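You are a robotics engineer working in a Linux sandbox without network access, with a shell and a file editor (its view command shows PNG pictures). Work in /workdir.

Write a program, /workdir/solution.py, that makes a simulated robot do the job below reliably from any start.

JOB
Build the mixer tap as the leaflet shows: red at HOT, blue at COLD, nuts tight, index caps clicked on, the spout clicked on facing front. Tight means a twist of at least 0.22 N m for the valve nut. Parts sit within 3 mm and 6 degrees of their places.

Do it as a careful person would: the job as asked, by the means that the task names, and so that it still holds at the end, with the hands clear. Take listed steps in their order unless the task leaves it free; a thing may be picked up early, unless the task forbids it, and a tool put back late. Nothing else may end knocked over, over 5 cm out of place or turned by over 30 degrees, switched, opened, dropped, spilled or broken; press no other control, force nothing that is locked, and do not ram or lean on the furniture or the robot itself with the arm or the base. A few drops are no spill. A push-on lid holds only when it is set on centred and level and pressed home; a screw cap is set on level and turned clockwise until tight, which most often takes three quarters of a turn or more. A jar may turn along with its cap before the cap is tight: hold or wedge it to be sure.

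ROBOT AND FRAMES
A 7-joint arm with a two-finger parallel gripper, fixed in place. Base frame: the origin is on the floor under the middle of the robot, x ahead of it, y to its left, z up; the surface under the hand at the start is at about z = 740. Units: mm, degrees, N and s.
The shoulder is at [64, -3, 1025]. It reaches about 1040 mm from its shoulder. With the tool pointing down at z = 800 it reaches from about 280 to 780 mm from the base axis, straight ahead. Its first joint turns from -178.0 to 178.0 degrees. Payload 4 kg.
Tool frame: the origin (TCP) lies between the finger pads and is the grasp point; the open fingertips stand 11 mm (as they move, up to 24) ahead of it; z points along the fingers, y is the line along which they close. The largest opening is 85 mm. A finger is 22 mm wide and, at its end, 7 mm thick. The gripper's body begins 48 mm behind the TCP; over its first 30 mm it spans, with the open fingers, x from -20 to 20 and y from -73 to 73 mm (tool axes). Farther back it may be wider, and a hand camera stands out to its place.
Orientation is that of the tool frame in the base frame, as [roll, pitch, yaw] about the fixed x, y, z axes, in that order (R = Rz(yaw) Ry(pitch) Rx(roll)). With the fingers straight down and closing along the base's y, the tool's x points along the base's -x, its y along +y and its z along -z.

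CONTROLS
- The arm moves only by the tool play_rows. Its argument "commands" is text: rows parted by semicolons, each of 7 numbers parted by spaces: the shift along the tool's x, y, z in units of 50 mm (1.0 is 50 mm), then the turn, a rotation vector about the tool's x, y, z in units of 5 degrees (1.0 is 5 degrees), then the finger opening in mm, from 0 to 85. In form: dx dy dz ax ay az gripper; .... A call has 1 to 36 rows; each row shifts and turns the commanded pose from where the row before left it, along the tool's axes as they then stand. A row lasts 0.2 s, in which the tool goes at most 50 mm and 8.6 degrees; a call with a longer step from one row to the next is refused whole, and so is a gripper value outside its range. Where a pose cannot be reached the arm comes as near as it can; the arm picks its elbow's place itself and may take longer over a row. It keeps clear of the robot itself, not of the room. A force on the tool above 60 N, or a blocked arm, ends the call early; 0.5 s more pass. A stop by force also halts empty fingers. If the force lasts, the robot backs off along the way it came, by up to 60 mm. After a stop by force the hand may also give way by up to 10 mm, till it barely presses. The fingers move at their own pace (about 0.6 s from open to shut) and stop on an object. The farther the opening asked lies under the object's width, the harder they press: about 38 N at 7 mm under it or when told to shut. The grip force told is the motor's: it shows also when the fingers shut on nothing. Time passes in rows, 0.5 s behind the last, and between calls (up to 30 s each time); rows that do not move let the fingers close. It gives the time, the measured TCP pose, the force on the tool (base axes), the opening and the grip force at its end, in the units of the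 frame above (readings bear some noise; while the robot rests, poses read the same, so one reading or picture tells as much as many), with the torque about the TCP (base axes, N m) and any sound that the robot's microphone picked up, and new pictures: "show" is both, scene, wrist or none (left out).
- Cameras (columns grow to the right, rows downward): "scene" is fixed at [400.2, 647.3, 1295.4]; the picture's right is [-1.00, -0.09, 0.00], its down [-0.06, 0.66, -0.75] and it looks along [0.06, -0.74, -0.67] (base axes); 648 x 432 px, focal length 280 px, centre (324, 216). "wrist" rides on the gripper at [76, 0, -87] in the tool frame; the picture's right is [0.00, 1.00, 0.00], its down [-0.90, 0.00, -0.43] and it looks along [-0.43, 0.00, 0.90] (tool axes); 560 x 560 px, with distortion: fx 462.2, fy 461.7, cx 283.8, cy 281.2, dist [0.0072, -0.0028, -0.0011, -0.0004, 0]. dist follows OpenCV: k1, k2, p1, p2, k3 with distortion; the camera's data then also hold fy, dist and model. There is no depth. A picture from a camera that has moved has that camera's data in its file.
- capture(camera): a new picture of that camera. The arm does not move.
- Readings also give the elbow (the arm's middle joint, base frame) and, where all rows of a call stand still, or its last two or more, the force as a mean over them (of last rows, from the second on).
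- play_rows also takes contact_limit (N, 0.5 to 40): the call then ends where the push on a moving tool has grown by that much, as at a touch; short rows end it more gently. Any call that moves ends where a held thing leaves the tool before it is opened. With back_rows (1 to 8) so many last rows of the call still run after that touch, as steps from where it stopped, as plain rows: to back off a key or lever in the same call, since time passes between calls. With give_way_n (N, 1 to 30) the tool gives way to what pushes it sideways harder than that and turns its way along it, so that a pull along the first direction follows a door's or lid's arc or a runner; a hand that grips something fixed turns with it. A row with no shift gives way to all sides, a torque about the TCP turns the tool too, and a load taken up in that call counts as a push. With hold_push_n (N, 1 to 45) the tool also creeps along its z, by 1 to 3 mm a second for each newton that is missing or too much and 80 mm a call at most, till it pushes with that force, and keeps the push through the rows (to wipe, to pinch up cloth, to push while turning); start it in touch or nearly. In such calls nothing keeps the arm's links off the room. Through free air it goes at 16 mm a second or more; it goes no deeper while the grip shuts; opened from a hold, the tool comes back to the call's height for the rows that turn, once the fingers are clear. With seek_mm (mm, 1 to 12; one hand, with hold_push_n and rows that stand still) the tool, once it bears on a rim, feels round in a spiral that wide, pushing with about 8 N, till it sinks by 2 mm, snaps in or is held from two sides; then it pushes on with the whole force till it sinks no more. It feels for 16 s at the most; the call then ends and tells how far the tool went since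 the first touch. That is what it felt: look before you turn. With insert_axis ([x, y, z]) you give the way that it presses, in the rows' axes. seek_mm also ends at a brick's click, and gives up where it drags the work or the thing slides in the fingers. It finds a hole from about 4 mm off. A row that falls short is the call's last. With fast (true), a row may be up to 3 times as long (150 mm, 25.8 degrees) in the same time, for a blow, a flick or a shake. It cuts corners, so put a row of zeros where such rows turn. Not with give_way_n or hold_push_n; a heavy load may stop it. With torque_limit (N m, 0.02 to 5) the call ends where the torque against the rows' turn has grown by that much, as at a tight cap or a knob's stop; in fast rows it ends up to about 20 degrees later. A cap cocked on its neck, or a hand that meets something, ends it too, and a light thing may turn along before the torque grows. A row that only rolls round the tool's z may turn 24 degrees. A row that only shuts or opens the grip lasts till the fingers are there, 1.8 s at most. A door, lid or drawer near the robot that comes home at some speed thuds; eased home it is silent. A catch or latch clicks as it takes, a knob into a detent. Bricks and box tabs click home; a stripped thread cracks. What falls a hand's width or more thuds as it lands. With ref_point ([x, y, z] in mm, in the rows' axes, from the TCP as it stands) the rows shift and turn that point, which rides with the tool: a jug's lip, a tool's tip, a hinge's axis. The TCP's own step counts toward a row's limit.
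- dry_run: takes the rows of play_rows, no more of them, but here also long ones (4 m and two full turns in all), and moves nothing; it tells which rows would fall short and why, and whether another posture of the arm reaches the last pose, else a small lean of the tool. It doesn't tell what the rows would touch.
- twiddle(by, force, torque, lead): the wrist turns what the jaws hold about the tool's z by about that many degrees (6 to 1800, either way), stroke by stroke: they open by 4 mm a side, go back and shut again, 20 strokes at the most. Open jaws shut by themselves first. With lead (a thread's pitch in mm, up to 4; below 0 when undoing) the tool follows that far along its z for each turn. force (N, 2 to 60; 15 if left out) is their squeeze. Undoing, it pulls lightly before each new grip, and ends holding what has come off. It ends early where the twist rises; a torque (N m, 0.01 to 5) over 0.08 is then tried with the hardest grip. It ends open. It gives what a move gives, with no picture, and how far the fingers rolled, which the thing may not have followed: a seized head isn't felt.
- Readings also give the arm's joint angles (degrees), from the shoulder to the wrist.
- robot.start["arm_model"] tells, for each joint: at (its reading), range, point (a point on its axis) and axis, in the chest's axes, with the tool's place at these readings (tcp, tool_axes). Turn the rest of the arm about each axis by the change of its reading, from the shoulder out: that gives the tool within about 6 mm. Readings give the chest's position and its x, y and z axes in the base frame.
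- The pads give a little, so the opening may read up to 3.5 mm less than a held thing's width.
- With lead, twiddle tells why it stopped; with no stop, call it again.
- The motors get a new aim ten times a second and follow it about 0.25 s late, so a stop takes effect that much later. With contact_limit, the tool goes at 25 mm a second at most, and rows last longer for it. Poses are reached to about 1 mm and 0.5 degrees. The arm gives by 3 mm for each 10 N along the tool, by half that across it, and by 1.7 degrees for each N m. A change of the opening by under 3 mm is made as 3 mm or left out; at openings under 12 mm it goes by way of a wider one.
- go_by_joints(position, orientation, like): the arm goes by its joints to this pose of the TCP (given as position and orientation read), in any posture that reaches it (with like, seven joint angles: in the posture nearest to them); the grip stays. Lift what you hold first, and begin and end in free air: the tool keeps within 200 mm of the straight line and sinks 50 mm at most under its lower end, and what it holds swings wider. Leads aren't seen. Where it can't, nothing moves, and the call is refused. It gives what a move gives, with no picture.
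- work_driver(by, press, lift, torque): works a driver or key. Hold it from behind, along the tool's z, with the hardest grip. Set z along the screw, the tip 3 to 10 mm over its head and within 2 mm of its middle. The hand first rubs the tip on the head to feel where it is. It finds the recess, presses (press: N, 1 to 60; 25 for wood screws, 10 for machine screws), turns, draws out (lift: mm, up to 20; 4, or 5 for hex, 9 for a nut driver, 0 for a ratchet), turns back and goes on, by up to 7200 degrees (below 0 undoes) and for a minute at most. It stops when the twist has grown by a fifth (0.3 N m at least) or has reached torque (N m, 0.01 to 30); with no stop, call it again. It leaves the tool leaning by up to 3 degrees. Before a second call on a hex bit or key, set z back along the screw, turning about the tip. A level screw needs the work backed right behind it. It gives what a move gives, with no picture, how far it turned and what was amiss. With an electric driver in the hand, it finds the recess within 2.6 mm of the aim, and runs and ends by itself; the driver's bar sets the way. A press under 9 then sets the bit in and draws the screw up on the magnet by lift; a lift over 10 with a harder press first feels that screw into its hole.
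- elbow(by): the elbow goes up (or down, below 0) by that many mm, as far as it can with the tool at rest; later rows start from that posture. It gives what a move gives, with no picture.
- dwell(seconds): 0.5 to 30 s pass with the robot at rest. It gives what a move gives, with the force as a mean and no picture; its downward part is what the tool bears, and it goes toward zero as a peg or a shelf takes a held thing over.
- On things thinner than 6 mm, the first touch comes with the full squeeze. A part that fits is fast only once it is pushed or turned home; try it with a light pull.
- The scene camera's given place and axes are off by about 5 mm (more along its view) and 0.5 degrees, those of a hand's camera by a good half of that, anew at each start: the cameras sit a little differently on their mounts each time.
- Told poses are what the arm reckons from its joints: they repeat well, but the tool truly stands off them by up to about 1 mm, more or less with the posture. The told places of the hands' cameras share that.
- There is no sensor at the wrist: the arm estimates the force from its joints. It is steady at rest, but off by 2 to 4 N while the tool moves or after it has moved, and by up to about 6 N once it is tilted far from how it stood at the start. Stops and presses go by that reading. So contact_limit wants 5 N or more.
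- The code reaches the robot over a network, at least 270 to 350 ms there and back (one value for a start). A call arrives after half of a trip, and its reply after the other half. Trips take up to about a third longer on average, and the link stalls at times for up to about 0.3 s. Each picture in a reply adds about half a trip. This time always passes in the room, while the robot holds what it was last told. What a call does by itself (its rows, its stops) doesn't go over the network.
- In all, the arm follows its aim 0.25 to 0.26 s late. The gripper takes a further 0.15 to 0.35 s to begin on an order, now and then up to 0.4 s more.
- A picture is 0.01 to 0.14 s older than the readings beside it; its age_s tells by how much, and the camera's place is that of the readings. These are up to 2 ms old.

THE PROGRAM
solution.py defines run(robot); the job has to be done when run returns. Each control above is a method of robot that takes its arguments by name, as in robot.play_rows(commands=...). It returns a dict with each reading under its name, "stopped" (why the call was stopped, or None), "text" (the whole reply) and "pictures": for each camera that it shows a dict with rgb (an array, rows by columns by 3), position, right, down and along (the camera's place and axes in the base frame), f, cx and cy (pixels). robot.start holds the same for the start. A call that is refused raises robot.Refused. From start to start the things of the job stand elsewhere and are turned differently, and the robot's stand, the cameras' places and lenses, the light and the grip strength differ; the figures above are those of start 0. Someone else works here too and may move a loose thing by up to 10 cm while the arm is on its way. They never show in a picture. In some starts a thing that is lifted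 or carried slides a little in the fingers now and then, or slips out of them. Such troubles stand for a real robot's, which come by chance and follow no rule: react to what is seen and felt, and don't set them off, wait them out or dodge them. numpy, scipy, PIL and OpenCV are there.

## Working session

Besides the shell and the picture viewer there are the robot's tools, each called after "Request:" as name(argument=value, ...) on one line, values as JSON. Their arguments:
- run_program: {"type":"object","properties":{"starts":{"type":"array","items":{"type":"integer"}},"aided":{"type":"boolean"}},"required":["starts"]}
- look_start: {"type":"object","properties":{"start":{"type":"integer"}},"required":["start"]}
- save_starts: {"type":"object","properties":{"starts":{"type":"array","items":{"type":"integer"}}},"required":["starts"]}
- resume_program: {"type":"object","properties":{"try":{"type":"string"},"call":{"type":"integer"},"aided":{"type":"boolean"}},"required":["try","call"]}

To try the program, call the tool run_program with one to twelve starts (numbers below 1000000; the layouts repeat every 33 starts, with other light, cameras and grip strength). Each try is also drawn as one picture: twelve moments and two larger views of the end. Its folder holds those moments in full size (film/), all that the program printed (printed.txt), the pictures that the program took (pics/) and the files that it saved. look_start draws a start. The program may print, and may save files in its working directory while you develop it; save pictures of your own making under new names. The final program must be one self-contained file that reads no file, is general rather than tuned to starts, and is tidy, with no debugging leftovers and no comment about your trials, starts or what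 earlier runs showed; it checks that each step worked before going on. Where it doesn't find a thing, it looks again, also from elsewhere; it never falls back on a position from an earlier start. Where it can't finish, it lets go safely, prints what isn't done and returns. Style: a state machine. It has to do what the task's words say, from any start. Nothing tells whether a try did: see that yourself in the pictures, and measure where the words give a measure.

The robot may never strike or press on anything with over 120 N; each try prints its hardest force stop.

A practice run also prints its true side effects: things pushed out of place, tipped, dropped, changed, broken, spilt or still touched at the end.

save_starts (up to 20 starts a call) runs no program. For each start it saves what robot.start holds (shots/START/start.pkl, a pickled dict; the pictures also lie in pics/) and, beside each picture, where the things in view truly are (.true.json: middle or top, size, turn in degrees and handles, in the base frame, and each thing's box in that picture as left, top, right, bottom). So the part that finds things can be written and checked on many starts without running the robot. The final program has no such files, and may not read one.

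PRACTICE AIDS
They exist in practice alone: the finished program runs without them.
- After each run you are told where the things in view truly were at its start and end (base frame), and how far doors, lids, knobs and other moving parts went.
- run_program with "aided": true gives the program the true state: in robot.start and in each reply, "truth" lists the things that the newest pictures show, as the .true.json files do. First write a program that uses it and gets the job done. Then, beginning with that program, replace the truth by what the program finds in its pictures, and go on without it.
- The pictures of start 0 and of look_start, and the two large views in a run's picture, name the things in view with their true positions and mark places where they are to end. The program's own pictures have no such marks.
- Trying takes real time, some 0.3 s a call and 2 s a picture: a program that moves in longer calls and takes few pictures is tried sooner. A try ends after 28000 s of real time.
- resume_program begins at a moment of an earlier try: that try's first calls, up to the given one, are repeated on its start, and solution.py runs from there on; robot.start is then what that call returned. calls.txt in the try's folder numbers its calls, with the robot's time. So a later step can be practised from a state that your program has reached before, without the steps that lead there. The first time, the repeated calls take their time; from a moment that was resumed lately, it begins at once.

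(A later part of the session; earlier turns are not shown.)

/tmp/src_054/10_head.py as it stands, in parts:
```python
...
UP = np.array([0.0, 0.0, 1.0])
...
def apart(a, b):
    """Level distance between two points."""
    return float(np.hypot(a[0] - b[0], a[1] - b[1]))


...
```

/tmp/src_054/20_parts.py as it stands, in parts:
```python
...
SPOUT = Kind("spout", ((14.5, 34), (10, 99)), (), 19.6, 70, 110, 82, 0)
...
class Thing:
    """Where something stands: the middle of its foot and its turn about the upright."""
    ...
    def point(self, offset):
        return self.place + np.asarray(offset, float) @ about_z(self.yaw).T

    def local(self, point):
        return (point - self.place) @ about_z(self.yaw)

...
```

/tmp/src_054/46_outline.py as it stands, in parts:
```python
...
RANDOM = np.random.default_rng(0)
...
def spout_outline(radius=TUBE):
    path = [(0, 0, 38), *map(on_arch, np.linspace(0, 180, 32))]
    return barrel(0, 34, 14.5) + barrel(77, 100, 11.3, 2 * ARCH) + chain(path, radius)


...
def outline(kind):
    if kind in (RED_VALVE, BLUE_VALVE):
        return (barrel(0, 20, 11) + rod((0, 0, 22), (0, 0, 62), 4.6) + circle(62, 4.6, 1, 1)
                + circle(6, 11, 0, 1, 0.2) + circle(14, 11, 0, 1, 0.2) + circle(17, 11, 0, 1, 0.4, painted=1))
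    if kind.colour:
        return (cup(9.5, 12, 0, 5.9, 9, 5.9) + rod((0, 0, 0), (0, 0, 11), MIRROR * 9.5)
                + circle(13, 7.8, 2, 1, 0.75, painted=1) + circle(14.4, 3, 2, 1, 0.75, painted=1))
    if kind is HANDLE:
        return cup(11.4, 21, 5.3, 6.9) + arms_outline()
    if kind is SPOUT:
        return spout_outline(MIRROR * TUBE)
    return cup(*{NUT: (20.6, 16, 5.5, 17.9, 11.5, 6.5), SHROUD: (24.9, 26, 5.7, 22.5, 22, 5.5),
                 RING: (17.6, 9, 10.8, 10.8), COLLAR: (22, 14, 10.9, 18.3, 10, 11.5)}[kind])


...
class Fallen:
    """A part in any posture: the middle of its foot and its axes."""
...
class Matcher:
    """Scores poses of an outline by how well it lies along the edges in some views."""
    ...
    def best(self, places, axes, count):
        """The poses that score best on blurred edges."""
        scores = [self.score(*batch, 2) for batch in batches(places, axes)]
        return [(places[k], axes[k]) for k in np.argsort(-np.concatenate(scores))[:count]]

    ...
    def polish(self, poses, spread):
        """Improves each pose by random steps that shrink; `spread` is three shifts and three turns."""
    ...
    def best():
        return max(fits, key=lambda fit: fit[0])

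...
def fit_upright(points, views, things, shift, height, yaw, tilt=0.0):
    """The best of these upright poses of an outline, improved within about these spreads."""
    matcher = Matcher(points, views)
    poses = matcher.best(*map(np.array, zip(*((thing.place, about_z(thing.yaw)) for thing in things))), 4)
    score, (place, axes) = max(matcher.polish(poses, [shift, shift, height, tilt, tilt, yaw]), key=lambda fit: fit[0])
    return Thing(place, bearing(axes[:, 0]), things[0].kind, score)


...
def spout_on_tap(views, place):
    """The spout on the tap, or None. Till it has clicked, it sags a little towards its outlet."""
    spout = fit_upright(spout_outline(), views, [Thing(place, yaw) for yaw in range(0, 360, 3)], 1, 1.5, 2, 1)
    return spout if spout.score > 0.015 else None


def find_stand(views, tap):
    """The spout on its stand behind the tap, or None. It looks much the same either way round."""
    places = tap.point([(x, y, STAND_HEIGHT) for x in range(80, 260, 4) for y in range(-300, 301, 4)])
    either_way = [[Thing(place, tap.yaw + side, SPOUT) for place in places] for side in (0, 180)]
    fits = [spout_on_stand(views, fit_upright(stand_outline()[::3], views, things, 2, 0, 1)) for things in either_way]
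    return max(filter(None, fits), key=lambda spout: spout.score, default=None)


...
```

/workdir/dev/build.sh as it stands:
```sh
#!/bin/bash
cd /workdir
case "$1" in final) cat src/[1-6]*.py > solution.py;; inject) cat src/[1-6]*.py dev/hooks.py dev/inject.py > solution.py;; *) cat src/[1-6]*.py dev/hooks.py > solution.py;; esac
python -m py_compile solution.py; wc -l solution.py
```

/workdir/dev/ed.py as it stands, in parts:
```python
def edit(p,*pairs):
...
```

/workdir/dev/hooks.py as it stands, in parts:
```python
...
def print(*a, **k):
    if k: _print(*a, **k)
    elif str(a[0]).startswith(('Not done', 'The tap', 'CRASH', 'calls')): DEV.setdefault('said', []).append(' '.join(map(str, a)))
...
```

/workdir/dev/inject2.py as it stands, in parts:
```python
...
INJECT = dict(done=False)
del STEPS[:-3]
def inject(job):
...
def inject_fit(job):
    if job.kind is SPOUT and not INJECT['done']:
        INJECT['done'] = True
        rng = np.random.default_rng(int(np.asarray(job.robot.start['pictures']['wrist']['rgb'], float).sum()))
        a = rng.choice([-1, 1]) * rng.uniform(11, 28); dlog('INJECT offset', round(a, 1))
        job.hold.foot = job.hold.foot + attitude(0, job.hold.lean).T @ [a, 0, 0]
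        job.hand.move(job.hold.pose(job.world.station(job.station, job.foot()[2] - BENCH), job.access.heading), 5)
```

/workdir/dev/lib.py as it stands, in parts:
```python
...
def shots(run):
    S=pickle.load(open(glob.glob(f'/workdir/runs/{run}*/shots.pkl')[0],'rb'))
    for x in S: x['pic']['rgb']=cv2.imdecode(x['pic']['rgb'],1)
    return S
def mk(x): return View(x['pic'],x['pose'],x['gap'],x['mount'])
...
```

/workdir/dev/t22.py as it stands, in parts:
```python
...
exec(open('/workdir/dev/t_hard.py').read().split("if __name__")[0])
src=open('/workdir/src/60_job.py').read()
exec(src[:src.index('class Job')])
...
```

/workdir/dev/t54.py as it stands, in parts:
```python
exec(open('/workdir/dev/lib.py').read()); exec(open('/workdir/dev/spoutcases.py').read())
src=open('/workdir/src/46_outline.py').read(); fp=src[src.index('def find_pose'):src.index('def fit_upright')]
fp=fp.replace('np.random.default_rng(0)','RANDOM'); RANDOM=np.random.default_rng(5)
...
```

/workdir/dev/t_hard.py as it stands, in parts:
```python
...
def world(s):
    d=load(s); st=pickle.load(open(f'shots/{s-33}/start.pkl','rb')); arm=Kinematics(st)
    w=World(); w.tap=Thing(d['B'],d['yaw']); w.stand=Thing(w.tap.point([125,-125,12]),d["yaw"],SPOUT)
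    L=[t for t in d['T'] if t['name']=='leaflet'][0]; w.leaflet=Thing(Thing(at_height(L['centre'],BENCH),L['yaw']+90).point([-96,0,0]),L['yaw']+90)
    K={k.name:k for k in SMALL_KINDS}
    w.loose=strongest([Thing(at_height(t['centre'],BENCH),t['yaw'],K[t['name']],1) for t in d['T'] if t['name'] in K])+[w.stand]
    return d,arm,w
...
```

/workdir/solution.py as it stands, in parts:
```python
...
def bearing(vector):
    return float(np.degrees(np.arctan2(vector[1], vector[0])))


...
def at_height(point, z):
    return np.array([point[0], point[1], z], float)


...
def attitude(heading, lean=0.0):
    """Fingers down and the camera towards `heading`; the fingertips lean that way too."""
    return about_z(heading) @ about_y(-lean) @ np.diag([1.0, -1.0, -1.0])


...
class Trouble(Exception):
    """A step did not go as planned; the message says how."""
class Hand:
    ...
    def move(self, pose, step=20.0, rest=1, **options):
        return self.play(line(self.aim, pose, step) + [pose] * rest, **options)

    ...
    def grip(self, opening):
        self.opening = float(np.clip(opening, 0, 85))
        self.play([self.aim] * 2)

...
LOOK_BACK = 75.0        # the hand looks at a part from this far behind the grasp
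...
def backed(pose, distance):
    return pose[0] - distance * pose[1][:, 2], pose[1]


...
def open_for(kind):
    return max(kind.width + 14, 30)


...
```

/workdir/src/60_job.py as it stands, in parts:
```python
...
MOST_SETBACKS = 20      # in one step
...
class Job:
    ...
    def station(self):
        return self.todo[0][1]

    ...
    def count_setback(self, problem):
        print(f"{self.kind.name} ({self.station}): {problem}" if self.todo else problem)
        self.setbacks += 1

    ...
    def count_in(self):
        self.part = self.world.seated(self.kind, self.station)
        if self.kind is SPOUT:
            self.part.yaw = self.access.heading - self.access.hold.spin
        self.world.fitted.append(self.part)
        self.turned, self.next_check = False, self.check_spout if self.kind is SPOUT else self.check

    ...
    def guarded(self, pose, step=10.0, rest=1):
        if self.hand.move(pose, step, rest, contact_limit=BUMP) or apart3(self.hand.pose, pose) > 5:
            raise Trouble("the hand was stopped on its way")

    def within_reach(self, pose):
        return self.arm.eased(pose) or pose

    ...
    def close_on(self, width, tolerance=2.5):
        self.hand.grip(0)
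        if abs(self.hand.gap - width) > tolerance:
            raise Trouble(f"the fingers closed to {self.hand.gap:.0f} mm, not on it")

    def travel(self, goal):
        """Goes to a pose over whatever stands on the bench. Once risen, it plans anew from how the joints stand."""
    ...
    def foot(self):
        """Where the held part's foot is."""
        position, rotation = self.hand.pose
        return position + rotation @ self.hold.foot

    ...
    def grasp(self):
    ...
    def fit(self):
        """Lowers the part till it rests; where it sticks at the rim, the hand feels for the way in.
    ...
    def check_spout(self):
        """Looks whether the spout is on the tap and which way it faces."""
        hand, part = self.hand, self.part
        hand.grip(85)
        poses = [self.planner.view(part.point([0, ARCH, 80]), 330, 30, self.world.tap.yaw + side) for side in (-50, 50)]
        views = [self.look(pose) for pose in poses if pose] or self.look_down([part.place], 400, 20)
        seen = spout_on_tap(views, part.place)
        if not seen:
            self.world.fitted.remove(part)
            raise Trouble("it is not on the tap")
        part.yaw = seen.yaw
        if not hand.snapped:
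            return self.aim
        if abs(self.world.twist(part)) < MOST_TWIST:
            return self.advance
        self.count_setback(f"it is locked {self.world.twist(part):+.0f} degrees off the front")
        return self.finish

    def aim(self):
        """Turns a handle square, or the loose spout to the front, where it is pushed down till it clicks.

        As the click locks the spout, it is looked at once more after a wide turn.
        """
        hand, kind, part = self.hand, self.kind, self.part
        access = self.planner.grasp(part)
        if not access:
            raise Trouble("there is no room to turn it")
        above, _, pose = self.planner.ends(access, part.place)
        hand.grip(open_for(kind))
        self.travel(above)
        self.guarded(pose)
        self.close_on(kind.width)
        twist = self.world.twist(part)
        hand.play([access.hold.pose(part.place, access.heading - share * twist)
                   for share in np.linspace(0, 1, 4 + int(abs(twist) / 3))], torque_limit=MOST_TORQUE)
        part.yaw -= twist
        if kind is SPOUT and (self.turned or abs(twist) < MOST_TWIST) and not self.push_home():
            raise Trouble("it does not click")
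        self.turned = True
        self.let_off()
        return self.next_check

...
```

```bash
cd /workdir; export OMP_NUM_THREADS=1 OPENBLAS_NUM_THREADS=1; cat > /tmp/e2.py <<'EOF'
exec(open('/workdir/dev/ed.py').read())
edit('src/46_outline.py',
('''def find_stand(views, tap):''','''def spout_cocked(views, top):
    """The spout where it has stuck askew on the spigot with this top, or None."""
    matcher, n = Matcher(spout_outline(), views), 16000
    leans = Rotation.from_rotvec(RANDOM.normal(0, 9, (n, 3)) * [1, 1, 0], degrees=True)
    axes = (leans * Rotation.from_rotvec(np.outer(RANDOM.uniform(0, 360, n), UP), degrees=True)).as_matrix()
    feet = top - RANDOM.uniform(2, 22, (n, 1)) * axes[:, :, 2]
    score, pose = max(matcher.polish(matcher.best(feet, axes, 8), [2] * 6), key=lambda fit: fit[0])
    spout = Fallen(SPOUT, *pose, score)
    return spout if score > 0.04 and spout.tilt > 6 and apart(spout.foot, top) < 8 else None


def find_stand(views, tap):'''))
EOF
python /tmp/e2.py; cat > dev/t62.py <<'EOF'
exec(open('/workdir/dev/lib.py').read())
src=open('/workdir/src/46_outline.py').read()
f=src[src.index('def spout_cocked'):src.index('def find_stand')].replace('return spout if score > 0.04 and spout.tilt > 6 and apart(spout.foot, top) < 8 else None','return spout').replace('spout_cocked','raw')
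exec(f)
for run in sys.argv[1:]:
    S=[x for x in shots(run) if x['state']=='check_spout']
    groups=[]
    for x in S:
        if groups and x['n']-groups[-1][-1]['n']<=4 and len(groups[-1])<2: groups[-1].append(x)
        else: groups.append([x])
    for g in groups[:2]:
        V=[mk(x) for x in g]; tap=Thing(*g[0]['tap']); t0=time.time()
        up=fit_upright(spout_outline(), V, [Thing(tap.point([0,0,82]), yaw) for yaw in range(0,360,3)],1,1.5,2,1)
        c=raw(V,tap.point([0,0,110]))
        print(run,len(g),'upright %.3f'%up.score,'cocked %.3f tilt %.1f'%(c.score,c.tilt),'foot',np.round(tap.local(c.foot),1),'mid',np.round(c.foot+c.axes@[0,59,86]),'%.1fs'%(time.time()-t0),flush=True)
EOF
(timeout 170 python dev/t62.py 055_start6 055_start6 055_start3/ 054_start352 039_start218 055_start15 055_start22 055_start19 054_start350 054_start418 > /tmp/a.txt 2>&1 &
timeout 170 python dev/t62.py 055_start32 055_start10 055_start27 054_start333 054_start349 054_start351 054_start362 054_start366 054_start369 054_start422 > /tmp/b.txt 2>&1; wait); cat /tmp/a.txt /tmp/b.txt
```

```text
055_start6 2 upright -0.032 cocked 0.095 tilt 15.6 foot [  1.1  -2.3 100.1] mid [  99. -479.  914.] 1.8s
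055_start6 2 upright -0.043 cocked 0.090 tilt 14.2 foot [ -0.9  -1.8 102.8] mid [ 101. -478.  917.] 1.8s
Traceback (most recent call last):
  File "/workdir/dev/t62.py", line 6, in <module>
    S=[x for x in shots(run) if x['state']=='check_spout']
                  ~~~~~^^^^^
  File "<string>", line 4, in shots
IndexError: list index out of range
055_start32 2 upright 0.112 cocked 0.112 tilt 2.1 foot [ 0.2 -0.3 83.5] mid [  71. -488.  907.] 1.9s
055_start32 2 upright 0.133 cocked 0.134 tilt 0.1 foot [ 0.3  0.1 82.7] mid [  70. -492.  908.] 1.8s
055_start10 2 upright 0.117 cocked 0.117 tilt 2.2 foot [ 0.3  0.5 84.1] mid [488.  22. 907.] 1.7s
055_start10 2 upright 0.122 cocked 0.122 tilt 0.4 foot [ 0.8 -1.2 83.3] mid [492.  20. 909.] 1.7s
055_start27 2 upright 0.115 cocked 0.115 tilt 2.2 foot [ 0.5  0.5 83.1] mid [539.  19. 906.] 1.7s
055_start27 2 upright 0.116 cocked 0.116 tilt 0.6 foot [-0.3  0.8 81.7] mid [542.  19. 908.] 1.6s
054_start333 2 upright 0.142 cocked 0.142 tilt 2.1 foot [ 0.2  0.3 82.7] mid [538.  21. 906.] 1.6s
054_start333 2 upright 0.151 cocked 0.151 tilt 0.2 foot [ 0.3  0.  81.9] mid [542.  20. 908.] 1.6s
054_start349 2 upright 0.126 cocked 0.125 tilt 2.5 foot [ 0.7 -1.5 82.9] mid [489.  69. 906.] 1.6s
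054_start349 2 upright 0.130 cocked 0.130 tilt 0.2 foot [ 0.3 -0.5 82. ] mid [492.  69. 908.] 1.6s
054_start351 2 upright 0.141 cocked 0.141 tilt 2.2 foot [ 0.4 -0.5 82.8] mid [538.  71. 906.] 1.6s
054_start351 2 upright 0.137 cocked 0.137 tilt 0.3 foot [-0.1 -0.7 81.7] mid [541.  69. 908.] 1.6s
054_start362 2 upright 0.148 cocked 0.148 tilt 2.4 foot [ 0.8 -0.  82.6] mid [  71. -488.  906.] 1.7s
054_start362 2 upright 0.156 cocked 0.156 tilt 0.2 foot [ 0.1 -0.1 81.4] mid [  70. -492.  908.] 1.7s
054_start366 2 upright 0.151 cocked 0.150 tilt 2.3 foot [ 0.1  0.1 83.1] mid [538.  24. 907.] 1.7s
054_start366 2 upright 0.156 cocked 0.156 tilt 0.2 foot [ 0.1  0.4 81.9] mid [541.  21. 908.] 1.7s
054_start369 2 upright 0.140 cocked 0.140 tilt 2.5 foot [ 0.7  0.4 82.4] mid [ 124. -488.  906.] 1.7s
054_start369 2 upright 0.129 cocked 0.129 tilt 0.3 foot [ 0.1  0.5 80.9] mid [ 121. -492.  907.] 1.7s
054_start422 2 upright 0.135 cocked 0.135 tilt 2.5 foot [ 0.9 -0.1 82.4] mid [538. -78. 906.] 1.7s
054_start422 2 upright 0.127 cocked 0.127 tilt 0.2 foot [ 0.1  0.2 81.3] mid [541. -80. 907.] 1.7s
```

```bash
cd /workdir; export OMP_NUM_THREADS=1 OPENBLAS_NUM_THREADS=1; cat > /tmp/e3.py <<'EOF'
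exec(open('/workdir/dev/ed.py').read())
edit('src/46_outline.py',
('''    score, pose = max(matcher.polish(matcher.best(feet, axes, 8), [2] * 6), key=lambda fit: fit[0])
    spout = Fallen(SPOUT, *pose, score)
''','''    poses = matcher.best(feet, axes, 8)
    for spread in (2, 1):
        score, pose = max(matcher.polish(poses, [spread] * 6), key=lambda fit: fit[0])
        poses = [pose] * 4
    spout = Fallen(SPOUT, *pose, score)
'''))
edit('src/60_job.py',
('''        seen = spout_on_tap(views, part.place)
        if not seen:
''','''        seen = spout_on_tap(views, part.place)
        cocked = not hand.snapped and spout_cocked(views, self.world.station(self.station, SPOUT.entry))
        if cocked and (not seen or cocked.score > seen.score + 0.02):
            self.count_setback(f"it is stuck on the spigot at a tilt of {cocked.tilt:.0f} degrees")
            part.yaw, self.suspects = bearing(cocked.axes[:, 0]), [cocked]
            return self.finish if self.setbacks > MOST_SETBACKS else self.straighten
        if not seen:
'''),
('''    def aim(self):
''','''    def straighten(self):
        """Grips the cocked spout the way it leans and rights it on the spigot, to lower it anew."""
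        hand, cocked = self.hand, self.suspects.pop()
        access = self.planner.grasp(self.part)
        if not access:
            raise Trouble("there is no room to right it")
        rotation = cocked.axes @ attitude(0, access.hold.lean)
        pose = cocked.foot - rotation @ access.hold.foot, rotation
        hand.grip(open_for(SPOUT) + 8)
        self.travel(self.within_reach(backed(pose, LOOK_BACK)))
        self.guarded(pose)
        self.close_on(SPOUT.width)
        self.access, self.hold = access, access.hold
        self.world.fitted.remove(self.part)
        hand.move(self.hold.pose(at_height(self.part.place, cocked.foot[2] + 2), access.heading), 2)
        return self.fit

    def aim(self):
'''))
EOF
python /tmp/e3.py
(timeout 100 python dev/t62.py 055_start6 055_start6 055_start6 054_start352 039_start218 > /tmp/a.txt 2>&1 &
timeout 100 python dev/t62.py 055_start15 055_start22 055_start19 054_start350 054_start418 > /tmp/b.txt 2>&1; wait); cat /tmp/a.txt /tmp/b.txt; grep -n "dataclass" -A1 src/46_outline.py; dev/build.sh final; awk 'length>120' solution.py
```

```text
055_start6 2 upright -0.032 cocked 0.098 tilt 15.5 foot [ 1.  -2.6 99.6] mid [  99. -479.  913.] 1.9s
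055_start6 2 upright -0.050 cocked 0.090 tilt 14.3 foot [ -0.8  -1.6 102.7] mid [ 101. -478.  917.] 2.0s
055_start6 2 upright -0.033 cocked 0.090 tilt 14.1 foot [ -0.8  -1.9 102.7] mid [ 101. -478.  917.] 2.0s
054_start352 2 upright -0.097 cocked -0.033 tilt 21.7 foot [ 2.  -3.5 84.8] mid [561. -27. 909.] 1.9s
054_start352 2 upright 0.123 cocked 0.123 tilt 2.3 foot [ 0.4 -0.4 83.1] mid [545.  47. 906.] 1.9s
039_start218 2 upright 0.049 cocked 0.049 tilt 2.4 foot [ 2.2 -0.1 88.6] mid [544. 195. 911.] 2.0s
055_start15 2 upright 0.106 cocked 0.108 tilt 2.3 foot [ 0.1 -0.8 86. ] mid [591.  -4. 909.] 1.9s
055_start15 2 upright 0.093 cocked 0.093 tilt 2.3 foot [ 0.3  1.9 85.7] mid [586. -29. 908.] 2.1s
055_start22 2 upright 0.134 cocked 0.134 tilt 2.6 foot [ 0.5  0.  82.5] mid [538.  21. 906.] 2.0s
055_start22 2 upright 0.148 cocked 0.148 tilt 0.1 foot [ 0.4  0.1 80.7] mid [542.  20. 907.] 2.0s
055_start19 2 upright 0.095 cocked 0.098 tilt 2.4 foot [-0.1  1.3 85.3] mid [487.  74. 908.] 2.0s
055_start19 2 upright 0.101 cocked 0.102 tilt 0.4 foot [-0.7  1.7 83.5] mid [491.  71. 909.] 2.0s
054_start350 2 upright 0.126 cocked 0.126 tilt 2.2 foot [ 0.2  0.4 83.2] mid [537. 170. 907.] 1.9s
054_start350 2 upright 0.133 cocked 0.134 tilt 0.4 foot [-0.1  0.3 81.4] mid [541. 170. 908.] 2.0s
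054_start418 2 upright 0.126 cocked 0.126 tilt 2.2 foot [ 0.4  0.5 84.3] mid [538.  19. 907.] 1.9s
054_start418 2 upright 0.129 cocked 0.129 tilt 0.1 foot [ 0.5  0.  83.3] mid [541.  20. 908.] 1.9s
68:@dataclass
69-class Fallen:
2158 solution.py
```

```bash
cd /workdir; sed -i 's/a = rng.choice(\[-1, 1\]) \* rng.uniform(11, 28)/a = 14.3/; s/^del STEPS\[:-3\]/del STEPS[:-3]\nMOST_SETBACKS = 2/' dev/inject2.py; cat dev/inject2.py; cat src/[1-6]*.py dev/hooks.py dev/inject2.py > solution.py; python -m py_compile solution.py
```

```text
# ---- experiment: only the middle station; the spout is aimed off the spigot once
INJECT = dict(done=False)
del STEPS[:-3]
MOST_SETBACKS = 2
def inject(job):
    pass
def inject_fit(job):
    if job.kind is SPOUT and not INJECT['done']:
        INJECT['done'] = True
        rng = np.random.default_rng(int(np.asarray(job.robot.start['pictures']['wrist']['rgb'], float).sum()))
        a = 14.3; dlog('INJECT offset', round(a, 1))
        job.hold.foot = job.hold.foot + attitude(0, job.hold.lean).T @ [a, 0, 0]
        job.hand.move(job.hold.pose(job.world.station(job.station, job.foot()[2] - BENCH), job.access.heading), 5)
```

Request:
run_program(starts=[6,32,10,22])

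```text
start 6: the program ran to its end; ended at 500 s after 176 calls; force stops 0; side effects: none; picture: runs/056_start6/film.png
truly, at the start (base frame, mm): red valve middle [279.0, -645.0, 771.0], turned -46.0 degrees; valve shroud middle [223.0, -446.0, 753.0], turned 120.0 degrees; cross handle middle [48.0, -428.0, 750.0], turned 14.0 degrees; blue valve middle [24.0, -339.0, 771.0], turned 94.0 degrees; valve shroud middle [-25.0, -779.0, 753.0], turned 53.0 degrees; cross handle middle [-146.0, -723.0, 750.0], turned -157.0 degrees; bearing ring middle [474.0, -688.0, 744.0], turned 171.0 degrees; spout collar middle [-255.0, -513.0, 747.0], turned -58.0 degrees; valve nut middle [331.0, -493.0, 748.0], turned 5.0 degrees; red index cap middle [394.0, -438.0, 747.0], turned 117.0 degrees; valve nut middle [-88.0, -461.0, 748.0], turned -163.0 degrees; blue index cap middle [-155.0, -525.0, 747.0], turned 160.0 degrees; swan neck spout middle [54.0, -675.0, 838.0], turned 90.0 degrees
truly, at the end (base frame, mm): red valve middle [279.0, -645.0, 771.0], turned -46.0 degrees; valve shroud middle [223.0, -446.0, 753.0], turned 120.0 degrees; cross handle middle [48.0, -428.0, 750.0], turned 14.0 degrees; blue valve middle [24.0, -339.0, 771.0], turned 94.0 degrees; valve shroud middle [-25.0, -779.0, 753.0], turned 53.0 degrees; cross handle middle [-146.0, -723.0, 750.0], turned -157.0 degrees; spout collar middle [120.0, -550.0, 815.0], turned -20.0 degrees; valve nut middle [331.0, -493.0, 748.0], turned 5.0 degrees; red index cap middle [394.0, -438.0, 747.0], turned 117.0 degrees; valve nut middle [-88.0, -461.0, 748.0], turned -163.0 degrees; blue index cap middle [-155.0, -525.0, 747.0], turned 160.0 degrees; swan neck spout middle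 [120.0, -491.0, 908.0], turned -180.0 degrees
calls 176 sim 499.4 real 317 0 calls 176 sim 499.4 real 317

start 32: the program ran to its end; ended at 503 s after 178 calls; force stops 0; side effects: none; picture: runs/056_start32/film.png
truly, at the start (base frame, mm): red valve middle [106.0, -684.0, 771.0], turned 86.0 degrees; valve shroud middle [214.0, -671.0, 753.0], turned 9.0 degrees; cross handle middle [224.0, -357.0, 750.0], turned 165.0 degrees; blue valve middle [167.0, -443.0, 771.0], turned 52.0 degrees; valve shroud middle [-76.0, -448.0, 753.0], turned -93.0 degrees; cross handle middle [-262.0, -401.0, 750.0], turned 81.0 degrees; bearing ring middle [305.0, -656.0, 744.0], turned 138.0 degrees; spout collar middle [10.0, -459.0, 747.0], turned -180.0 degrees; valve nut middle [297.0, -589.0, 748.0], turned -158.0 degrees; red index cap middle [367.0, -530.0, 747.0], turned 13.0 degrees; valve nut middle [-168.0, -647.0, 748.0], turned -79.0 degrees; blue index cap middle [-191.0, -447.0, 747.0], turned 120.0 degrees; swan neck spout middle [4.0, -675.0, 838.0], turned 90.0 degrees
truly, at the end (base frame, mm): red valve middle [106.0, -684.0, 771.0], turned 86.0 degrees; valve shroud middle [214.0, -671.0, 753.0], turned 9.0 degrees; cross handle middle [224.0, -357.0, 750.0], turned 165.0 degrees; blue valve middle [167.0, -443.0, 771.0], turned 52.0 degrees; valve shroud middle [-76.0, -448.0, 753.0], turned -93.0 degrees; cross handle middle [-262.0, -401.0, 750.0], turned 81.0 degrees; spout collar middle [70.0, -550.0, 815.0], turned -172.0 degrees; valve nut middle [297.0, -589.0, 748.0], turned -158.0 degrees; red index cap middle [367.0, -530.0, 747.0], turned 13.0 degrees; valve nut middle [-168.0, -647.0, 748.0], turned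 -79.0 degrees; blue index cap middle [-191.0, -447.0, 747.0], turned 120.0 degrees; swan neck spout middle [70.0, -491.0, 908.0], turned -180.0 degrees
calls 178 sim 502.4 real 326 0 calls 178 sim 502.4 real 326

start 10: the program ran to its end; ended at 500 s after 175 calls; force stops 0; side effects: none; picture: runs/056_start10/film.png
truly, at the start (base frame, mm): red valve middle [678.0, -173.0, 771.0], turned -65.0 degrees; valve shroud middle [443.0, 212.0, 753.0], turned 152.0 degrees; cross handle middle [373.0, 85.0, 750.0], turned 49.0 degrees; blue valve middle [359.0, -42.0, 771.0], turned 120.0 degrees; valve shroud middle [753.0, -340.0, 753.0], turned -156.0 degrees; cross handle middle [651.0, -287.0, 750.0], turned -48.0 degrees; bearing ring middle [604.0, 342.0, 744.0], turned 175.0 degrees; spout collar middle [418.0, -342.0, 747.0], turned 129.0 degrees; valve nut middle [575.0, 234.0, 748.0], turned -165.0 degrees; red index cap middle [501.0, 317.0, 747.0], turned -2.0 degrees; valve nut middle [477.0, -185.0, 748.0], turned -111.0 degrees; blue index cap middle [392.0, -133.0, 747.0], turned -79.0 degrees; swan neck spout middle [675.0, -46.0, 838.0], turned 180.0 degrees
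truly, at the end (base frame, mm): red valve middle [678.0, -173.0, 771.0], turned -65.0 degrees; valve shroud middle [443.0, 212.0, 753.0], turned 152.0 degrees; cross handle middle [373.0, 85.0, 750.0], turned 49.0 degrees; blue valve middle [359.0, -42.0, 771.0], turned 120.0 degrees; valve shroud middle [753.0, -340.0, 753.0], turned -156.0 degrees; cross handle middle [651.0, -287.0, 750.0], turned -48.0 degrees; spout collar middle [550.0, 20.0, 815.0], turned 175.0 degrees; valve nut middle [575.0, 234.0, 748.0], turned -165.0 degrees; valve nut middle [477.0, -185.0, 748.0], turned -111.0 degrees; blue index cap middle [392.0, -133.0, 747.0], turned -79.0 degrees; swan neck spout middle [491.0, 20.0, 908.0], turned -90.0 degrees; leaflet middle [759.0, 271.0, 873.0], turned -92.0 degrees
calls 175 sim 499.5 real 329 0 calls 175 sim 499.5 real 329

start 22: the program ran to its end; ended at 514 s after 177 calls; force stops 0; side effects: none; picture: runs/056_start22/film.png
truly, at the start (base frame, mm): red valve middle [434.0, 25.0, 771.0], turned -114.0 degrees; valve shroud middle [701.0, 226.0, 753.0], turned 115.0 degrees; cross handle middle [719.0, 89.0, 750.0], turned -161.0 degrees; blue valve middle [555.0, -335.0, 771.0], turned -133.0 degrees; valve shroud middle [705.0, -257.0, 753.0], turned 129.0 degrees; cross handle middle [474.0, -123.0, 750.0], turned -148.0 degrees; bearing ring middle [688.0, 321.0, 744.0], turned 175.0 degrees; spout collar middle [817.0, -142.0, 747.0], turned -118.0 degrees; valve nut middle [579.0, 225.0, 748.0], turned -98.0 degrees; red index cap middle [522.0, 248.0, 747.0], turned -97.0 degrees; valve nut middle [601.0, -173.0, 748.0], turned -94.0 degrees; blue index cap middle [448.0, -247.0, 747.0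], turned -106.0 degrees; swan neck spout middle [725.0, -46.0, 838.0], turned 180.0 degrees
truly, at the end (base frame, mm): red valve middle [434.0, 25.0, 771.0], turned -114.0 degrees; valve shroud middle [701.0, 226.0, 753.0], turned 115.0 degrees; cross handle middle [719.0, 89.0, 750.0], turned -161.0 degrees; blue valve middle [555.0, -335.0, 771.0], turned -133.0 degrees; valve shroud middle [705.0, -257.0, 753.0], turned 129.0 degrees; cross handle middle [474.0, -123.0, 750.0], turned -148.0 degrees; spout collar middle [600.0, 20.0, 815.0], turned -112.0 degrees; valve nut middle [579.0, 225.0, 748.0], turned -98.0 degrees; red index cap middle [522.0, 248.0, 747.0], turned -97.0 degrees; valve nut middle [601.0, -173.0, 748.0], turned -94.0 degrees; blue index cap middle [448.0, -247.0, 747.0], turned -106.0 degrees; swan neck spout middle [541.0, 20.0, 908.0], turned -90.0 degrees
calls 177 sim 513.6 real 334 0 calls 177 sim 513.6 real 334
```

```bash
cd /workdir; dev/build.sh final; for s in 6 32 10 22; do echo "== $s"; sed -n '/^FIT spout middle/,$p' runs/056_start$s/log.txt | grep -v "^   " | grep -v -E "^(WITHDRAW|SETBACK)" | cut -c1-90 | sed 's/ spout middle//' | paste -sd'|' | cut -c1-700; done; grep -h -A22 "^STRAIGHTEN" runs/056_start*/log.txt | cut -c1-200 | head -50
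```

```text
2158 solution.py
== 6
FIT|INJECT offset 14.3|RELEASE|CHECK_SPOUT|COUNT_SETBACK it is stuck on the spigot at a tilt of 17 degrees|STRAIGHTEN|FIT|RELEASE|CHECK_SPOUT|AIM|CHECK_SPOUT|ADVANCE|FINISH 
== 32
FIT|INJECT offset 14.3|RELEASE|CHECK_SPOUT|COUNT_SETBACK it is stuck on the spigot at a tilt of 13 degrees|STRAIGHTEN|FIT|RELEASE|CHECK_SPOUT|AIM|CHECK_SPOUT|ADVANCE|FINISH 
== 10
FIT|INJECT offset 14.3|RELEASE|CHECK_SPOUT|COUNT_SETBACK it is stuck on the spigot at a tilt of 14 degrees|STRAIGHTEN|FIT|RELEASE|CHECK_SPOUT|AIM|CHECK_SPOUT|ADVANCE|FINISH 
== 22
FIT|INJECT offset 14.3|RELEASE|CHECK_SPOUT|COUNT_SETBACK it is stuck on the spigot at a tilt of 12 degrees|STRAIGHTEN|FIT|RELEASE|CHECK_SPOUT|AIM|CHECK_SPOUT|ADVANCE|FINISH 
STRAIGHTEN spout middle
   #134 play t357  aim [401.8, -84.4, 1075.1] at [401.4, -84.1, 1075.3] [179.7, -55.3, 50.0] F [2.3, -1.3, -1.0] T [0.23, 0.17, 0.37] g 41.3 q3 2 
   #135 go_b t360  aim [537.6, -60.4, 945.3] at [537.5, -60.7, 945.2] [165.0, -61.6, 103.3] F [3.2, -1.1, -0.3] T [0.22, 0.5, 0.47] g 41.3 q3 -1 
   #136 play t364 {'contact_limit': 14.0} aim [537.6, -60.4, 945.3] at [541.8, 5.9, 910.3] [165.0, -61.5, 103.2] F [1.4, -2.0, -0.7] T [0.41, 0.54, 0.34] g 41.3 q3 -2 
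   #137 play t366  aim [541.8, 5.9, 910.6] at [541.4, 5.8, 910.5] [165.1, -61.5, 103.2] F [-0.3, -1.9, 0.0] T [0.29, 0.6, 0.38] g 19.5 q3 -2 
   #138 play t368  aim [541.8, 5.9, 910.6] at [550.0, 20.3, 914.0] [-179.8, -50.1, 91.5] F [-1.0, -1.5, -3.5] T [0.38, 0.41, 0.3] g 19.5 q3 2 
FIT spout middle
   #139 play t371 {'contact_limit': 10.0} aim [550.0, 20.1, 914.7] at [549.4, 20.4, 894.4] [179.9, -50.2, 91.7] F [0.1, -0.7, -0.9] T [0.16, 0.8, 0.39] g 19.5 q3 1 
   #140 play t374 {'contact_limit': 10.0} aim [550.0, 20.1, 895.2] at [550.3, 20.6, 894.6] [-179.1, -50.0, 91.1] F [0.2, -1.2, -0.7] T [0.29, 0.61, 0.28] g 19.5 q3 1 stopped in row 8: TOUCH
   #141 play t375  aim [550.2, 20.1, 895.2] at [549.9, 20.4, 894.6] [-179.6, -50.2, 91.5] F [-1.4, -0.8, 1.2] T [0.14, 0.62, 0.2] g 19.5 q3 1 
RELEASE spout middle
   #142 play t376  aim [550.0, 20.1, 895.2] at [549.9, 20.3, 894.6] [-179.6, -50.2, 91.5] F [-1.5, -0.8, 1.2] T [0.14, 0.62, 0.19] g 19.5 q3 1 
   #143 play t378  aim [550.0, 20.1, 894.6] at [550.8, 20.1, 894.7] [179.7, -49.9, 92.0] F [2.8, 0.6, 0.2] T [0.19, 0.48, 0.35] g 33.6 q3 1 
   #144 play t381  aim [550.0, 20.1, 894.6] at [552.5, -37.1, 942.6] [179.8, -49.9, 92.0] F [3.0, 0.6, -1.4] T [0.18, 0.66, 0.31] g 33.6 q3 2 
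CHECK_SPOUT spout middle
   #145 play t383  aim [551.7, -37.3, 942.8] at [552.5, -37.0, 942.4] [179.8, -49.9, 92.0] F [2.9, 0.6, -1.4] T [0.2, 0.65, 0.31] g 85.1 q3 2 
   #146 play t391 {'contact_limit': 14.0} aim [551.7, -37.3, 942.8] at [552.5, -37.2, 1109.3] [179.8, -49.9, 92.0] F [1.8, -2.3, -1.8] T [0.48, 0.45, 0.28] g 85.1 q3 1 
   #147 go_b t398  aim [384.6, 73.5, 1014.3] at [384.4, 73.6, 1013.9] [170.5, 26.9, 6.5] F [-0.4, -0.7, -0.6] T [0.01, 0.17, -0.17] g 85.1 q3 2 
   #148 go_b t405  aim [402.0, 123.0, 1080.0] at [401.8, 123.2, 1080.2] [-179.9, -55.3, -50.1] F [2.2, 0.2, 0.7] T [0.11, 0.27, -0.16] g 85.1 q3 1 
   #149 play t407 {'contact_limit': 14.0} aim [402.0, 123.0, 1080.0] at [401.9, 123.1, 1074.9] [-180.0, -55.3, -50.0] F [2.2, -0.1, 1.3] T [0.19, 0.27, -0.25] g 85.1 q3 1 
   #150 capture 34
   #151 go_b t415  aim [257.4, 11.6, 980.9] at [257.5, 11.6, 981.2] [-176.7, 29.1, 3.0] F [0.6, -0.4, 0.5] T [0.13, 0.32, -0.23] g 85.1 q3 2 
   #152 go_b t423  aim [401.8, -86.2, 1075.1] at [401.9, -86.0, 1074.5] [-179.9, -55.3, 49.9] F [3.6, -1.0, 0.1] T [0.07, 0.57, 0.44] g 85.1 q3 2 
--
STRAIGHTEN spout middle
   #135 play t371  aim [452.1, -84.4, 1076.1] at [452.1, -84.3, 1076.6] [179.9, -55.2, 50.2] F [1.1, 1.1, 1.8] T [-0.37, 0.19, 0.07] g 41.8 q3 -0 
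   #136 go_b t374  aim [586.3, -55.2, 947.0] at [586.6, -54.7, 947.4] [166.7, -58.8, 100.3] F [0.9, -0.8, 1.8] T [-0.23, 0.08, 0.24] g 41.8 q3 -0 
   #137 play t378 {'contact_limit': 14.0} aim [586.3, -55.2, 947.0] at [591.8, 9.7, 908.8] [166.8, -58.8, 100.1] F [0.7, -1.1, 1.2] T [-0.09, 0.08, 0.2] g 41.8 q3 -3 
   #138 play t380  aim [592.1, 9.4, 909.2] at [591.7, 9.6, 909.1] [166.5, -58.7, 100.4] F [0.1, -0.1, 0.7] T [-0.11, -0.02, 0.18] g 19.4 q3 -3 
   #139 play t382  aim [592.1, 9.4, 909.2] at [599.9, 20.7, 912.3] [179.5, -50.1, 90.2] F [0.5, -2.2, -0.8] T [-0.04, 0.14, 0.26] g 19.4 q3 3 
FIT spout middle
   #140 play t385 {'contact_limit': 10.0} aim [600.2, 20.3, 912.7] at [599.9, 21.1, 896.5] [179.6, -50.0, 90.1] F [1.5, -2.4, 1.1] T [-0.2, 0.23, 0.3] g 19.4 q3 3 
   #141 play t388 {'contact_limit': 10.0} aim [600.2, 20.3, 896.2] at [600.7, 20.8, 895.6] [-179.4, -50.2, 89.4] F [-0.4, -1.7, -0.9] T [-0.22, 0.25, 0.33] g 19.4 q3 2 stopped in row 7: TOUCH
   #142 play t389  aim [600.8, 20.3, 896.2] at [600.7, 20.7, 896.1] [-179.5, -50.2, 89.5] F [0.5, -1.0, -1.4] T [-0.17, 0.21, 0.34] g 19.4 q3 2 
RELEASE spout middle
   #143 play t390  aim [600.2, 20.3, 896.2] at [600.7, 20.7, 896.1] [-179.5, -50.2, 89.5] F [0.6, -0.9, -0.9] T [-0.14, 0.2, 0.33] g 19.4 q3 2 
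   #144 play t392  aim [600.2, 20.3, 896.1] at [600.7, 20.7, 896.2] [179.8, -50.0, 90.0] F [0.4, -0.1, 1.3] T [-0.16, 0.13, 0.18] g 33.8 q3 2 
   #145 play t394  aim [600.2, 20.3, 896.1] at [600.9, -36.1, 944.6] [179.8, -50.0, 90.0] F [2.1, -1.3, 0.6] T [0.16, 0.37, 0.25] g 33.5 q3 3 
CHECK_SPOUT spout middle
   #146 play t396  aim [600.3, -37.2, 944.3] at [600.8, -36.1, 944.4] [179.8, -50.0, 90.0] F [2.1, -1.3, 0.6] T [0.17, 0.37, 0.25] g 85.3 q3 3 
   #147 play t405 {'contact_limit': 14.0} aim [600.3, -37.2, 944.3] at [600.5, -36.3, 1125.4] [179.8, -50.0, 90.0] F [1.9, -0.9, 0.5] T [0.01, 0.35, 0.22] g 85.3 q3 2 
   #148 go_b t412  aim [449.3, 76.6, 1019.2] at [449.6, 77.0, 1019.7] [173.9, 21.6, 5.6] F [0.7, -1.6, -0.6] T [0.31, 0.22, -0.15] g 85.3 q3 2 
   #149 go_b t419  aim [452.0, 124.8, 1095.0] at [452.1, 125.6, 1095.1] [179.9, -55.4, -49.9] F [-2.7, 0.4, -0.3] T [-0.13, -0.43, -0.11] g 85.3 q3 1 
   #150 play t421 {'contact_limit': 14.0} aim [452.0, 124.8, 1095.0] at [452.1, 125.4, 1075.8] [179.8, -55.4, -49.9] F [-1.6, 0.9, 0.3] T [-0.18, -0.16, -0.09] g 85.3 q3 1 
   #151 capture 34
   #152 go_b t429  aim [309.6, 14.4, 970.1] at [309.9, 14.8, 970.0] [-176.7, 24.0, 3.3] F [0.7, -2.3, -0.4] T [0.33, 0.31, -0.12] g 85.3 q3 -1 
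   #153 go_b t436  aim [452.1, -84.4, 1076.1] at [452.2, -84.1, 1076.2] [-179.9, -55.1, 50.0] F [1.2, 1.5, 1.0] T [-0.24, 0.18, -0.02] g 85.3 q3 -0 
--
STRAIGHTEN spout middle
   #136 play t358  aim [-34.6, -402.0, 1075.5] at [-34.9, -402.0, 1075.7] [-179.8, -55.5, -40.1] F [-2.7, -0.8, 0.4] T [-0.05, 0.0, 0.31] g 41.6 q3 3 
```

```bash
cd /workdir; dev/build.sh final; awk 'length>120' solution.py; grep -n -E "open\(|pickle|truth|DEV|dlog|inject|start [0-9]|trial" solution.py; python - <<'EOF'
import ast,collections
t=ast.parse(open('/workdir/solution.py').read())
used=collections.Counter()
for n in ast.walk(t):
    if isinstance(n,ast.Name) and isinstance(n.ctx,ast.Load): used[n.id]+=1
    if isinstance(n,ast.Attribute): used[n.attr]+=1
for n in ast.walk(t):
    if isinstance(n,(ast.FunctionDef,ast.ClassDef)) and not used[n.name] and n.name not in('run','__init__'): print('unused',n.name)
    if isinstance(n,ast.Name) and isinstance(n.ctx,ast.Store) and not used[n.id] and n.id!='_': print('unused',n.id,n.lineno)
EOF
cp solution.py /tmp/final_057.py; md5sum solution.py
```

```text
2158 solution.py
8f85ab4764308cde745b5aed89595678  solution.py
```

Request:
run_program(starts=[425,426,427,428,429,430])

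```text
start 425: the program ran to its end; ended at 1378 s after 532 calls; force stops 0; side effects: none; picture: runs/057_start425/film.png
truly, at the start (base frame, mm): red valve middle [505.0, -19.0, 771.0], turned -130.0 degrees; valve shroud middle [652.0, 356.0, 753.0], turned -85.0 degrees; cross handle middle [420.0, 109.0, 750.0], turned -164.0 degrees; blue valve middle [792.0, -189.0, 771.0], turned 72.0 degrees; valve shroud middle [708.0, -158.0, 753.0], turned -47.0 degrees; cross handle middle [743.0, -264.0, 750.0], turned -99.0 degrees; bearing ring middle [673.0, 447.0, 744.0], turned -94.0 degrees; spout collar middle [518.0, -264.0, 747.0], turned 97.0 degrees; valve nut middle [500.0, 294.0, 748.0], turned -91.0 degrees; red index cap middle [636.0, 279.0, 747.0], turned -50.0 degrees; valve nut middle [606.0, -166.0, 748.0], turned -92.0 degrees; blue index cap middle [504.0, -105.0, 747.0], turned -119.0 degrees; swan neck spout middle [725.0, 4.0, 838.0], turned 180.0 degrees
truly, at the end (base frame, mm): valve shroud middle [600.0, 160.0, 813.0], turned -87.0 degrees; cross handle middle [600.0, 160.0, 836.0], turned -180.0 degrees; valve shroud middle [600.0, -21.0, 813.0], turned -62.0 degrees; cross handle middle [599.0, -20.0, 836.0], turned -89.0 degrees; spout collar middle [600.0, 70.0, 815.0], turned -179.0 degrees; red index cap middle [600.0, 159.0, 856.0], turned -59.0 degrees; blue index cap middle [600.0, -20.0, 855.0], turned -114.0 degrees; swan neck spout middle [541.0, 70.0, 908.0], turned -90.0 degrees
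spout collar (middle): it slipped out of the fingers

start 426: the program ran to its end; ended at 1394 s after 519 calls; force stops 0; side effects: none; picture: runs/057_start426/film.png
truly, at the start (base frame, mm): red valve middle [504.0, 438.0, 771.0], turned -90.0 degrees; valve shroud middle [471.0, 120.0, 753.0], turned -134.0 degrees; cross handle middle [642.0, 361.0, 750.0], turned 162.0 degrees; blue valve middle [880.0, -55.0, 771.0], turned -172.0 degrees; valve shroud middle [488.0, -44.0, 753.0], turned 42.0 degrees; cross handle middle [363.0, -46.0, 750.0], turned -112.0 degrees; bearing ring middle [713.0, 193.0, 744.0], turned -163.0 degrees; spout collar middle [673.0, -310.0, 747.0], turned 10.0 degrees; valve nut middle [481.0, 202.0, 748.0], turned 131.0 degrees; red index cap middle [548.0, 358.0, 747.0], turned -73.0 degrees; valve nut middle [716.0, -136.0, 748.0], turned -54.0 degrees; blue index cap middle [485.0, -180.0, 747.0], turned -117.0 degrees; swan neck spout middle [725.0, 4.0, 838.0], turned -180.0 degrees
truly, at the end (base frame, mm): valve shroud middle [600.0, 159.0, 813.0], turned -121.0 degrees; cross handle middle [601.0, 160.0, 836.0], turned 180.0 degrees; valve shroud middle [600.0, -20.0, 813.0], turned 26.0 degrees; cross handle middle [600.0, -21.0, 836.0], turned 180.0 degrees; spout collar middle [600.0, 69.0, 815.0], turned 91.0 degrees; red index cap middle [601.0, 160.0, 855.0], turned -93.0 degrees; blue index cap middle [600.0, -20.0, 855.0], turned -96.0 degrees; swan neck spout middle [541.0, 70.0, 908.0], turned -90.0 degrees
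cross handle (cold): it slipped out of the fingers

start 427: the program ran to its end; ended at 1704 s after 607 calls; force stops 0; side effects: none; picture: runs/057_start427/film.png
truly, at the start (base frame, mm): red valve middle [436.0, -3.0, 771.0], turned -169.0 degrees; valve shroud middle [362.0, 97.0, 753.0], turned 71.0 degrees; cross handle middle [695.0, 351.0, 750.0], turned 24.0 degrees; blue valve middle [789.0, -184.0, 771.0], turned -92.0 degrees; valve shroud middle [647.0, -431.0, 753.0], turned -136.0 degrees; cross handle middle [780.0, -282.0, 750.0], turned 93.0 degrees; bearing ring middle [474.0, 143.0, 744.0], turned -43.0 degrees; spout collar middle [557.0, -436.0, 747.0], turned 92.0 degrees; valve nut middle [732.0, 188.0, 748.0], turned -85.0 degrees; valve nut middle [481.0, -211.0, 748.0], turned 177.0 degrees; blue index cap middle [629.0, -307.0, 747.0], turned -70.0 degrees; swan neck spout middle [725.0, -96.0, 838.0], turned -180.0 degrees
truly, at the end (base frame, mm): valve shroud middle [601.0, 60.0, 813.0], turned 85.0 degrees; cross handle middle [600.0, 60.0, 836.0], turned 0.0 degrees; valve shroud middle [599.0, -120.0, 813.0], turned -132.0 degrees; cross handle middle [600.0, -121.0, 836.0], turned 92.0 degrees; spout collar middle [601.0, -30.0, 815.0], turned -174.0 degrees; red index cap middle [600.0, 59.0, 855.0], turned -142.0 degrees; blue index cap middle [600.0, -120.0, 855.0], turned -54.0 degrees; swan neck spout middle [541.0, -30.0, 908.0], turned -90.0 degrees
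spout collar (middle): it slipped out of the fingers
spout collar (middle): it cannot be fitted from where it lies, at a tilt of 180 degrees
spout collar (middle): it cannot be fitted from where it lies, at a tilt of 89 degrees

start 428: the program ran to its end; ended at 1212 s after 464 calls; force stops 0; side effects: none; picture: runs/057_start428/film.png
truly, at the start (base frame, mm): red valve middle [106.0, -684.0, 771.0], turned 86.0 degrees; valve shroud middle [214.0, -671.0, 753.0], turned 9.0 degrees; cross handle middle [224.0, -357.0, 750.0], turned 165.0 degrees; blue valve middle [167.0, -443.0, 771.0], turned 52.0 degrees; valve shroud middle [-76.0, -448.0, 753.0], turned -93.0 degrees; cross handle middle [-262.0, -401.0, 750.0], turned 81.0 degrees; bearing ring middle [305.0, -656.0, 744.0], turned 138.0 degrees; spout collar middle [10.0, -459.0, 747.0], turned -180.0 degrees; valve nut middle [297.0, -589.0, 748.0], turned -158.0 degrees; red index cap middle [367.0, -530.0, 747.0], turned 13.0 degrees; valve nut middle [-168.0, -647.0, 748.0], turned -79.0 degrees; blue index cap middle [-191.0, -447.0, 747.0], turned 120.0 degrees; swan neck spout middle [4.0, -675.0, 838.0], turned 90.0 degrees
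truly, at the end (base frame, mm): valve shroud middle [159.0, -550.0, 813.0], turned -104.0 degrees; cross handle middle [159.0, -550.0, 836.0], turned 180.0 degrees; valve shroud middle [-21.0, -550.0, 813.0], turned -103.0 degrees; cross handle middle [-21.0, -550.0, 836.0], turned 90.0 degrees; spout collar middle [69.0, -550.0, 815.0], turned -121.0 degrees; red index cap middle [160.0, -550.0, 855.0], turned -7.0 degrees; blue index cap middle [-20.0, -550.0, 855.0], turned 141.0 degrees; swan neck spout middle [70.0, -491.0, 908.0], turned 180.0 degrees

start 429: the program ran to its end; ended at 1511 s after 588 calls; force stops 0; side effects: none; picture: runs/057_start429/film.png
truly, at the start (base frame, mm): red valve middle [458.0, 119.0, 771.0], turned -128.0 degrees; valve shroud middle [424.0, 226.0, 753.0], turned 11.0 degrees; cross handle middle [429.0, 372.0, 750.0], turned 91.0 degrees; blue valve middle [471.0, -58.0, 771.0], turned -66.0 degrees; valve shroud middle [702.0, -152.0, 753.0], turned 119.0 degrees; cross handle middle [531.0, -302.0, 750.0], turned -68.0 degrees; bearing ring middle [502.0, 372.0, 744.0], turned 25.0 degrees; spout collar middle [677.0, -292.0, 747.0], turned 158.0 degrees; valve nut middle [706.0, 217.0, 748.0], turned -81.0 degrees; red index cap middle [592.0, 324.0, 747.0], turned 133.0 degrees; valve nut middle [625.0, -183.0, 748.0], turned -113.0 degrees; blue index cap middle [534.0, -125.0, 747.0], turned -47.0 degrees; swan neck spout middle [725.0, 4.0, 838.0], turned -180.0 degrees
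truly, at the end (base frame, mm): valve shroud middle [600.0, 159.0, 813.0], turned 10.0 degrees; cross handle middle [600.0, 160.0, 836.0], turned 89.0 degrees; valve shroud middle [600.0, -19.0, 813.0], turned 84.0 degrees; cross handle middle [599.0, -21.0, 836.0], turned -90.0 degrees; spout collar middle [601.0, 70.0, 815.0], turned -123.0 degrees; red index cap middle [600.0, 160.0, 855.0], turned 119.0 degrees; blue index cap middle [599.0, -20.0, 855.0], turned 23.0 degrees; swan neck spout middle [541.0, 70.0, 908.0], turned -90.0 degrees
blue valve (cold): it slipped out of the fingers
valve nut (cold): the fingers closed to 0 mm, not on it

start 430: the program ran to its end; ended at 1957 s after 717 calls; force stops 0; side effects: none; picture: runs/057_start430/film.png
truly, at the start (base frame, mm): red valve middle [698.0, 138.0, 771.0], turned 172.0 degrees; valve shroud middle [591.0, 397.0, 753.0], turned 133.0 degrees; cross handle middle [458.0, 226.0, 750.0], turned -1.0 degrees; blue valve middle [388.0, -235.0, 771.0], turned 62.0 degrees; valve shroud middle [405.0, 38.0, 753.0], turned -45.0 degrees; cross handle middle [793.0, -145.0, 750.0], turned -162.0 degrees; bearing ring middle [679.0, 302.0, 744.0], turned -103.0 degrees; spout collar middle [571.0, -317.0, 747.0], turned -82.0 degrees; valve nut middle [534.0, 228.0, 748.0], turned -67.0 degrees; red index cap middle [394.0, 218.0, 747.0], turned -73.0 degrees; valve nut middle [549.0, -179.0, 748.0], turned -113.0 degrees; blue index cap middle [473.0, -167.0, 747.0], turned 98.0 degrees; swan neck spout middle [675.0, -46.0, 838.0], turned 180.0 degrees
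truly, at the end (base frame, mm): valve shroud middle [551.0, 110.0, 813.0], turned 128.0 degrees; cross handle middle [550.0, 110.0, 836.0], turned 0.0 degrees; valve shroud middle [550.0, -71.0, 813.0], turned -79.0 degrees; cross handle middle [550.0, -70.0, 836.0], turned -180.0 degrees; spout collar middle [550.0, 20.0, 815.0], turned 5.0 degrees; red index cap middle [551.0, 110.0, 855.0], turned -94.0 degrees; blue index cap middle [550.0, -71.0, 855.0], turned 13.0 degrees; swan neck spout middle [491.0, 20.0, 908.0], turned -90.0 degrees
red valve (hot): it slipped out of the fingers
red valve (hot): it cannot be fitted from where it lies, at a tilt of 90 degrees
red valve (hot): it cannot be fitted from where it lies, at a tilt of 90 degrees
red valve (hot): it cannot be fitted from where it lies, at a tilt of 90 degrees
blue index cap (cold): it slipped out of the fingers
blue index cap (cold): it cannot be fitted from where it lies, at a tilt of 88 degrees
```

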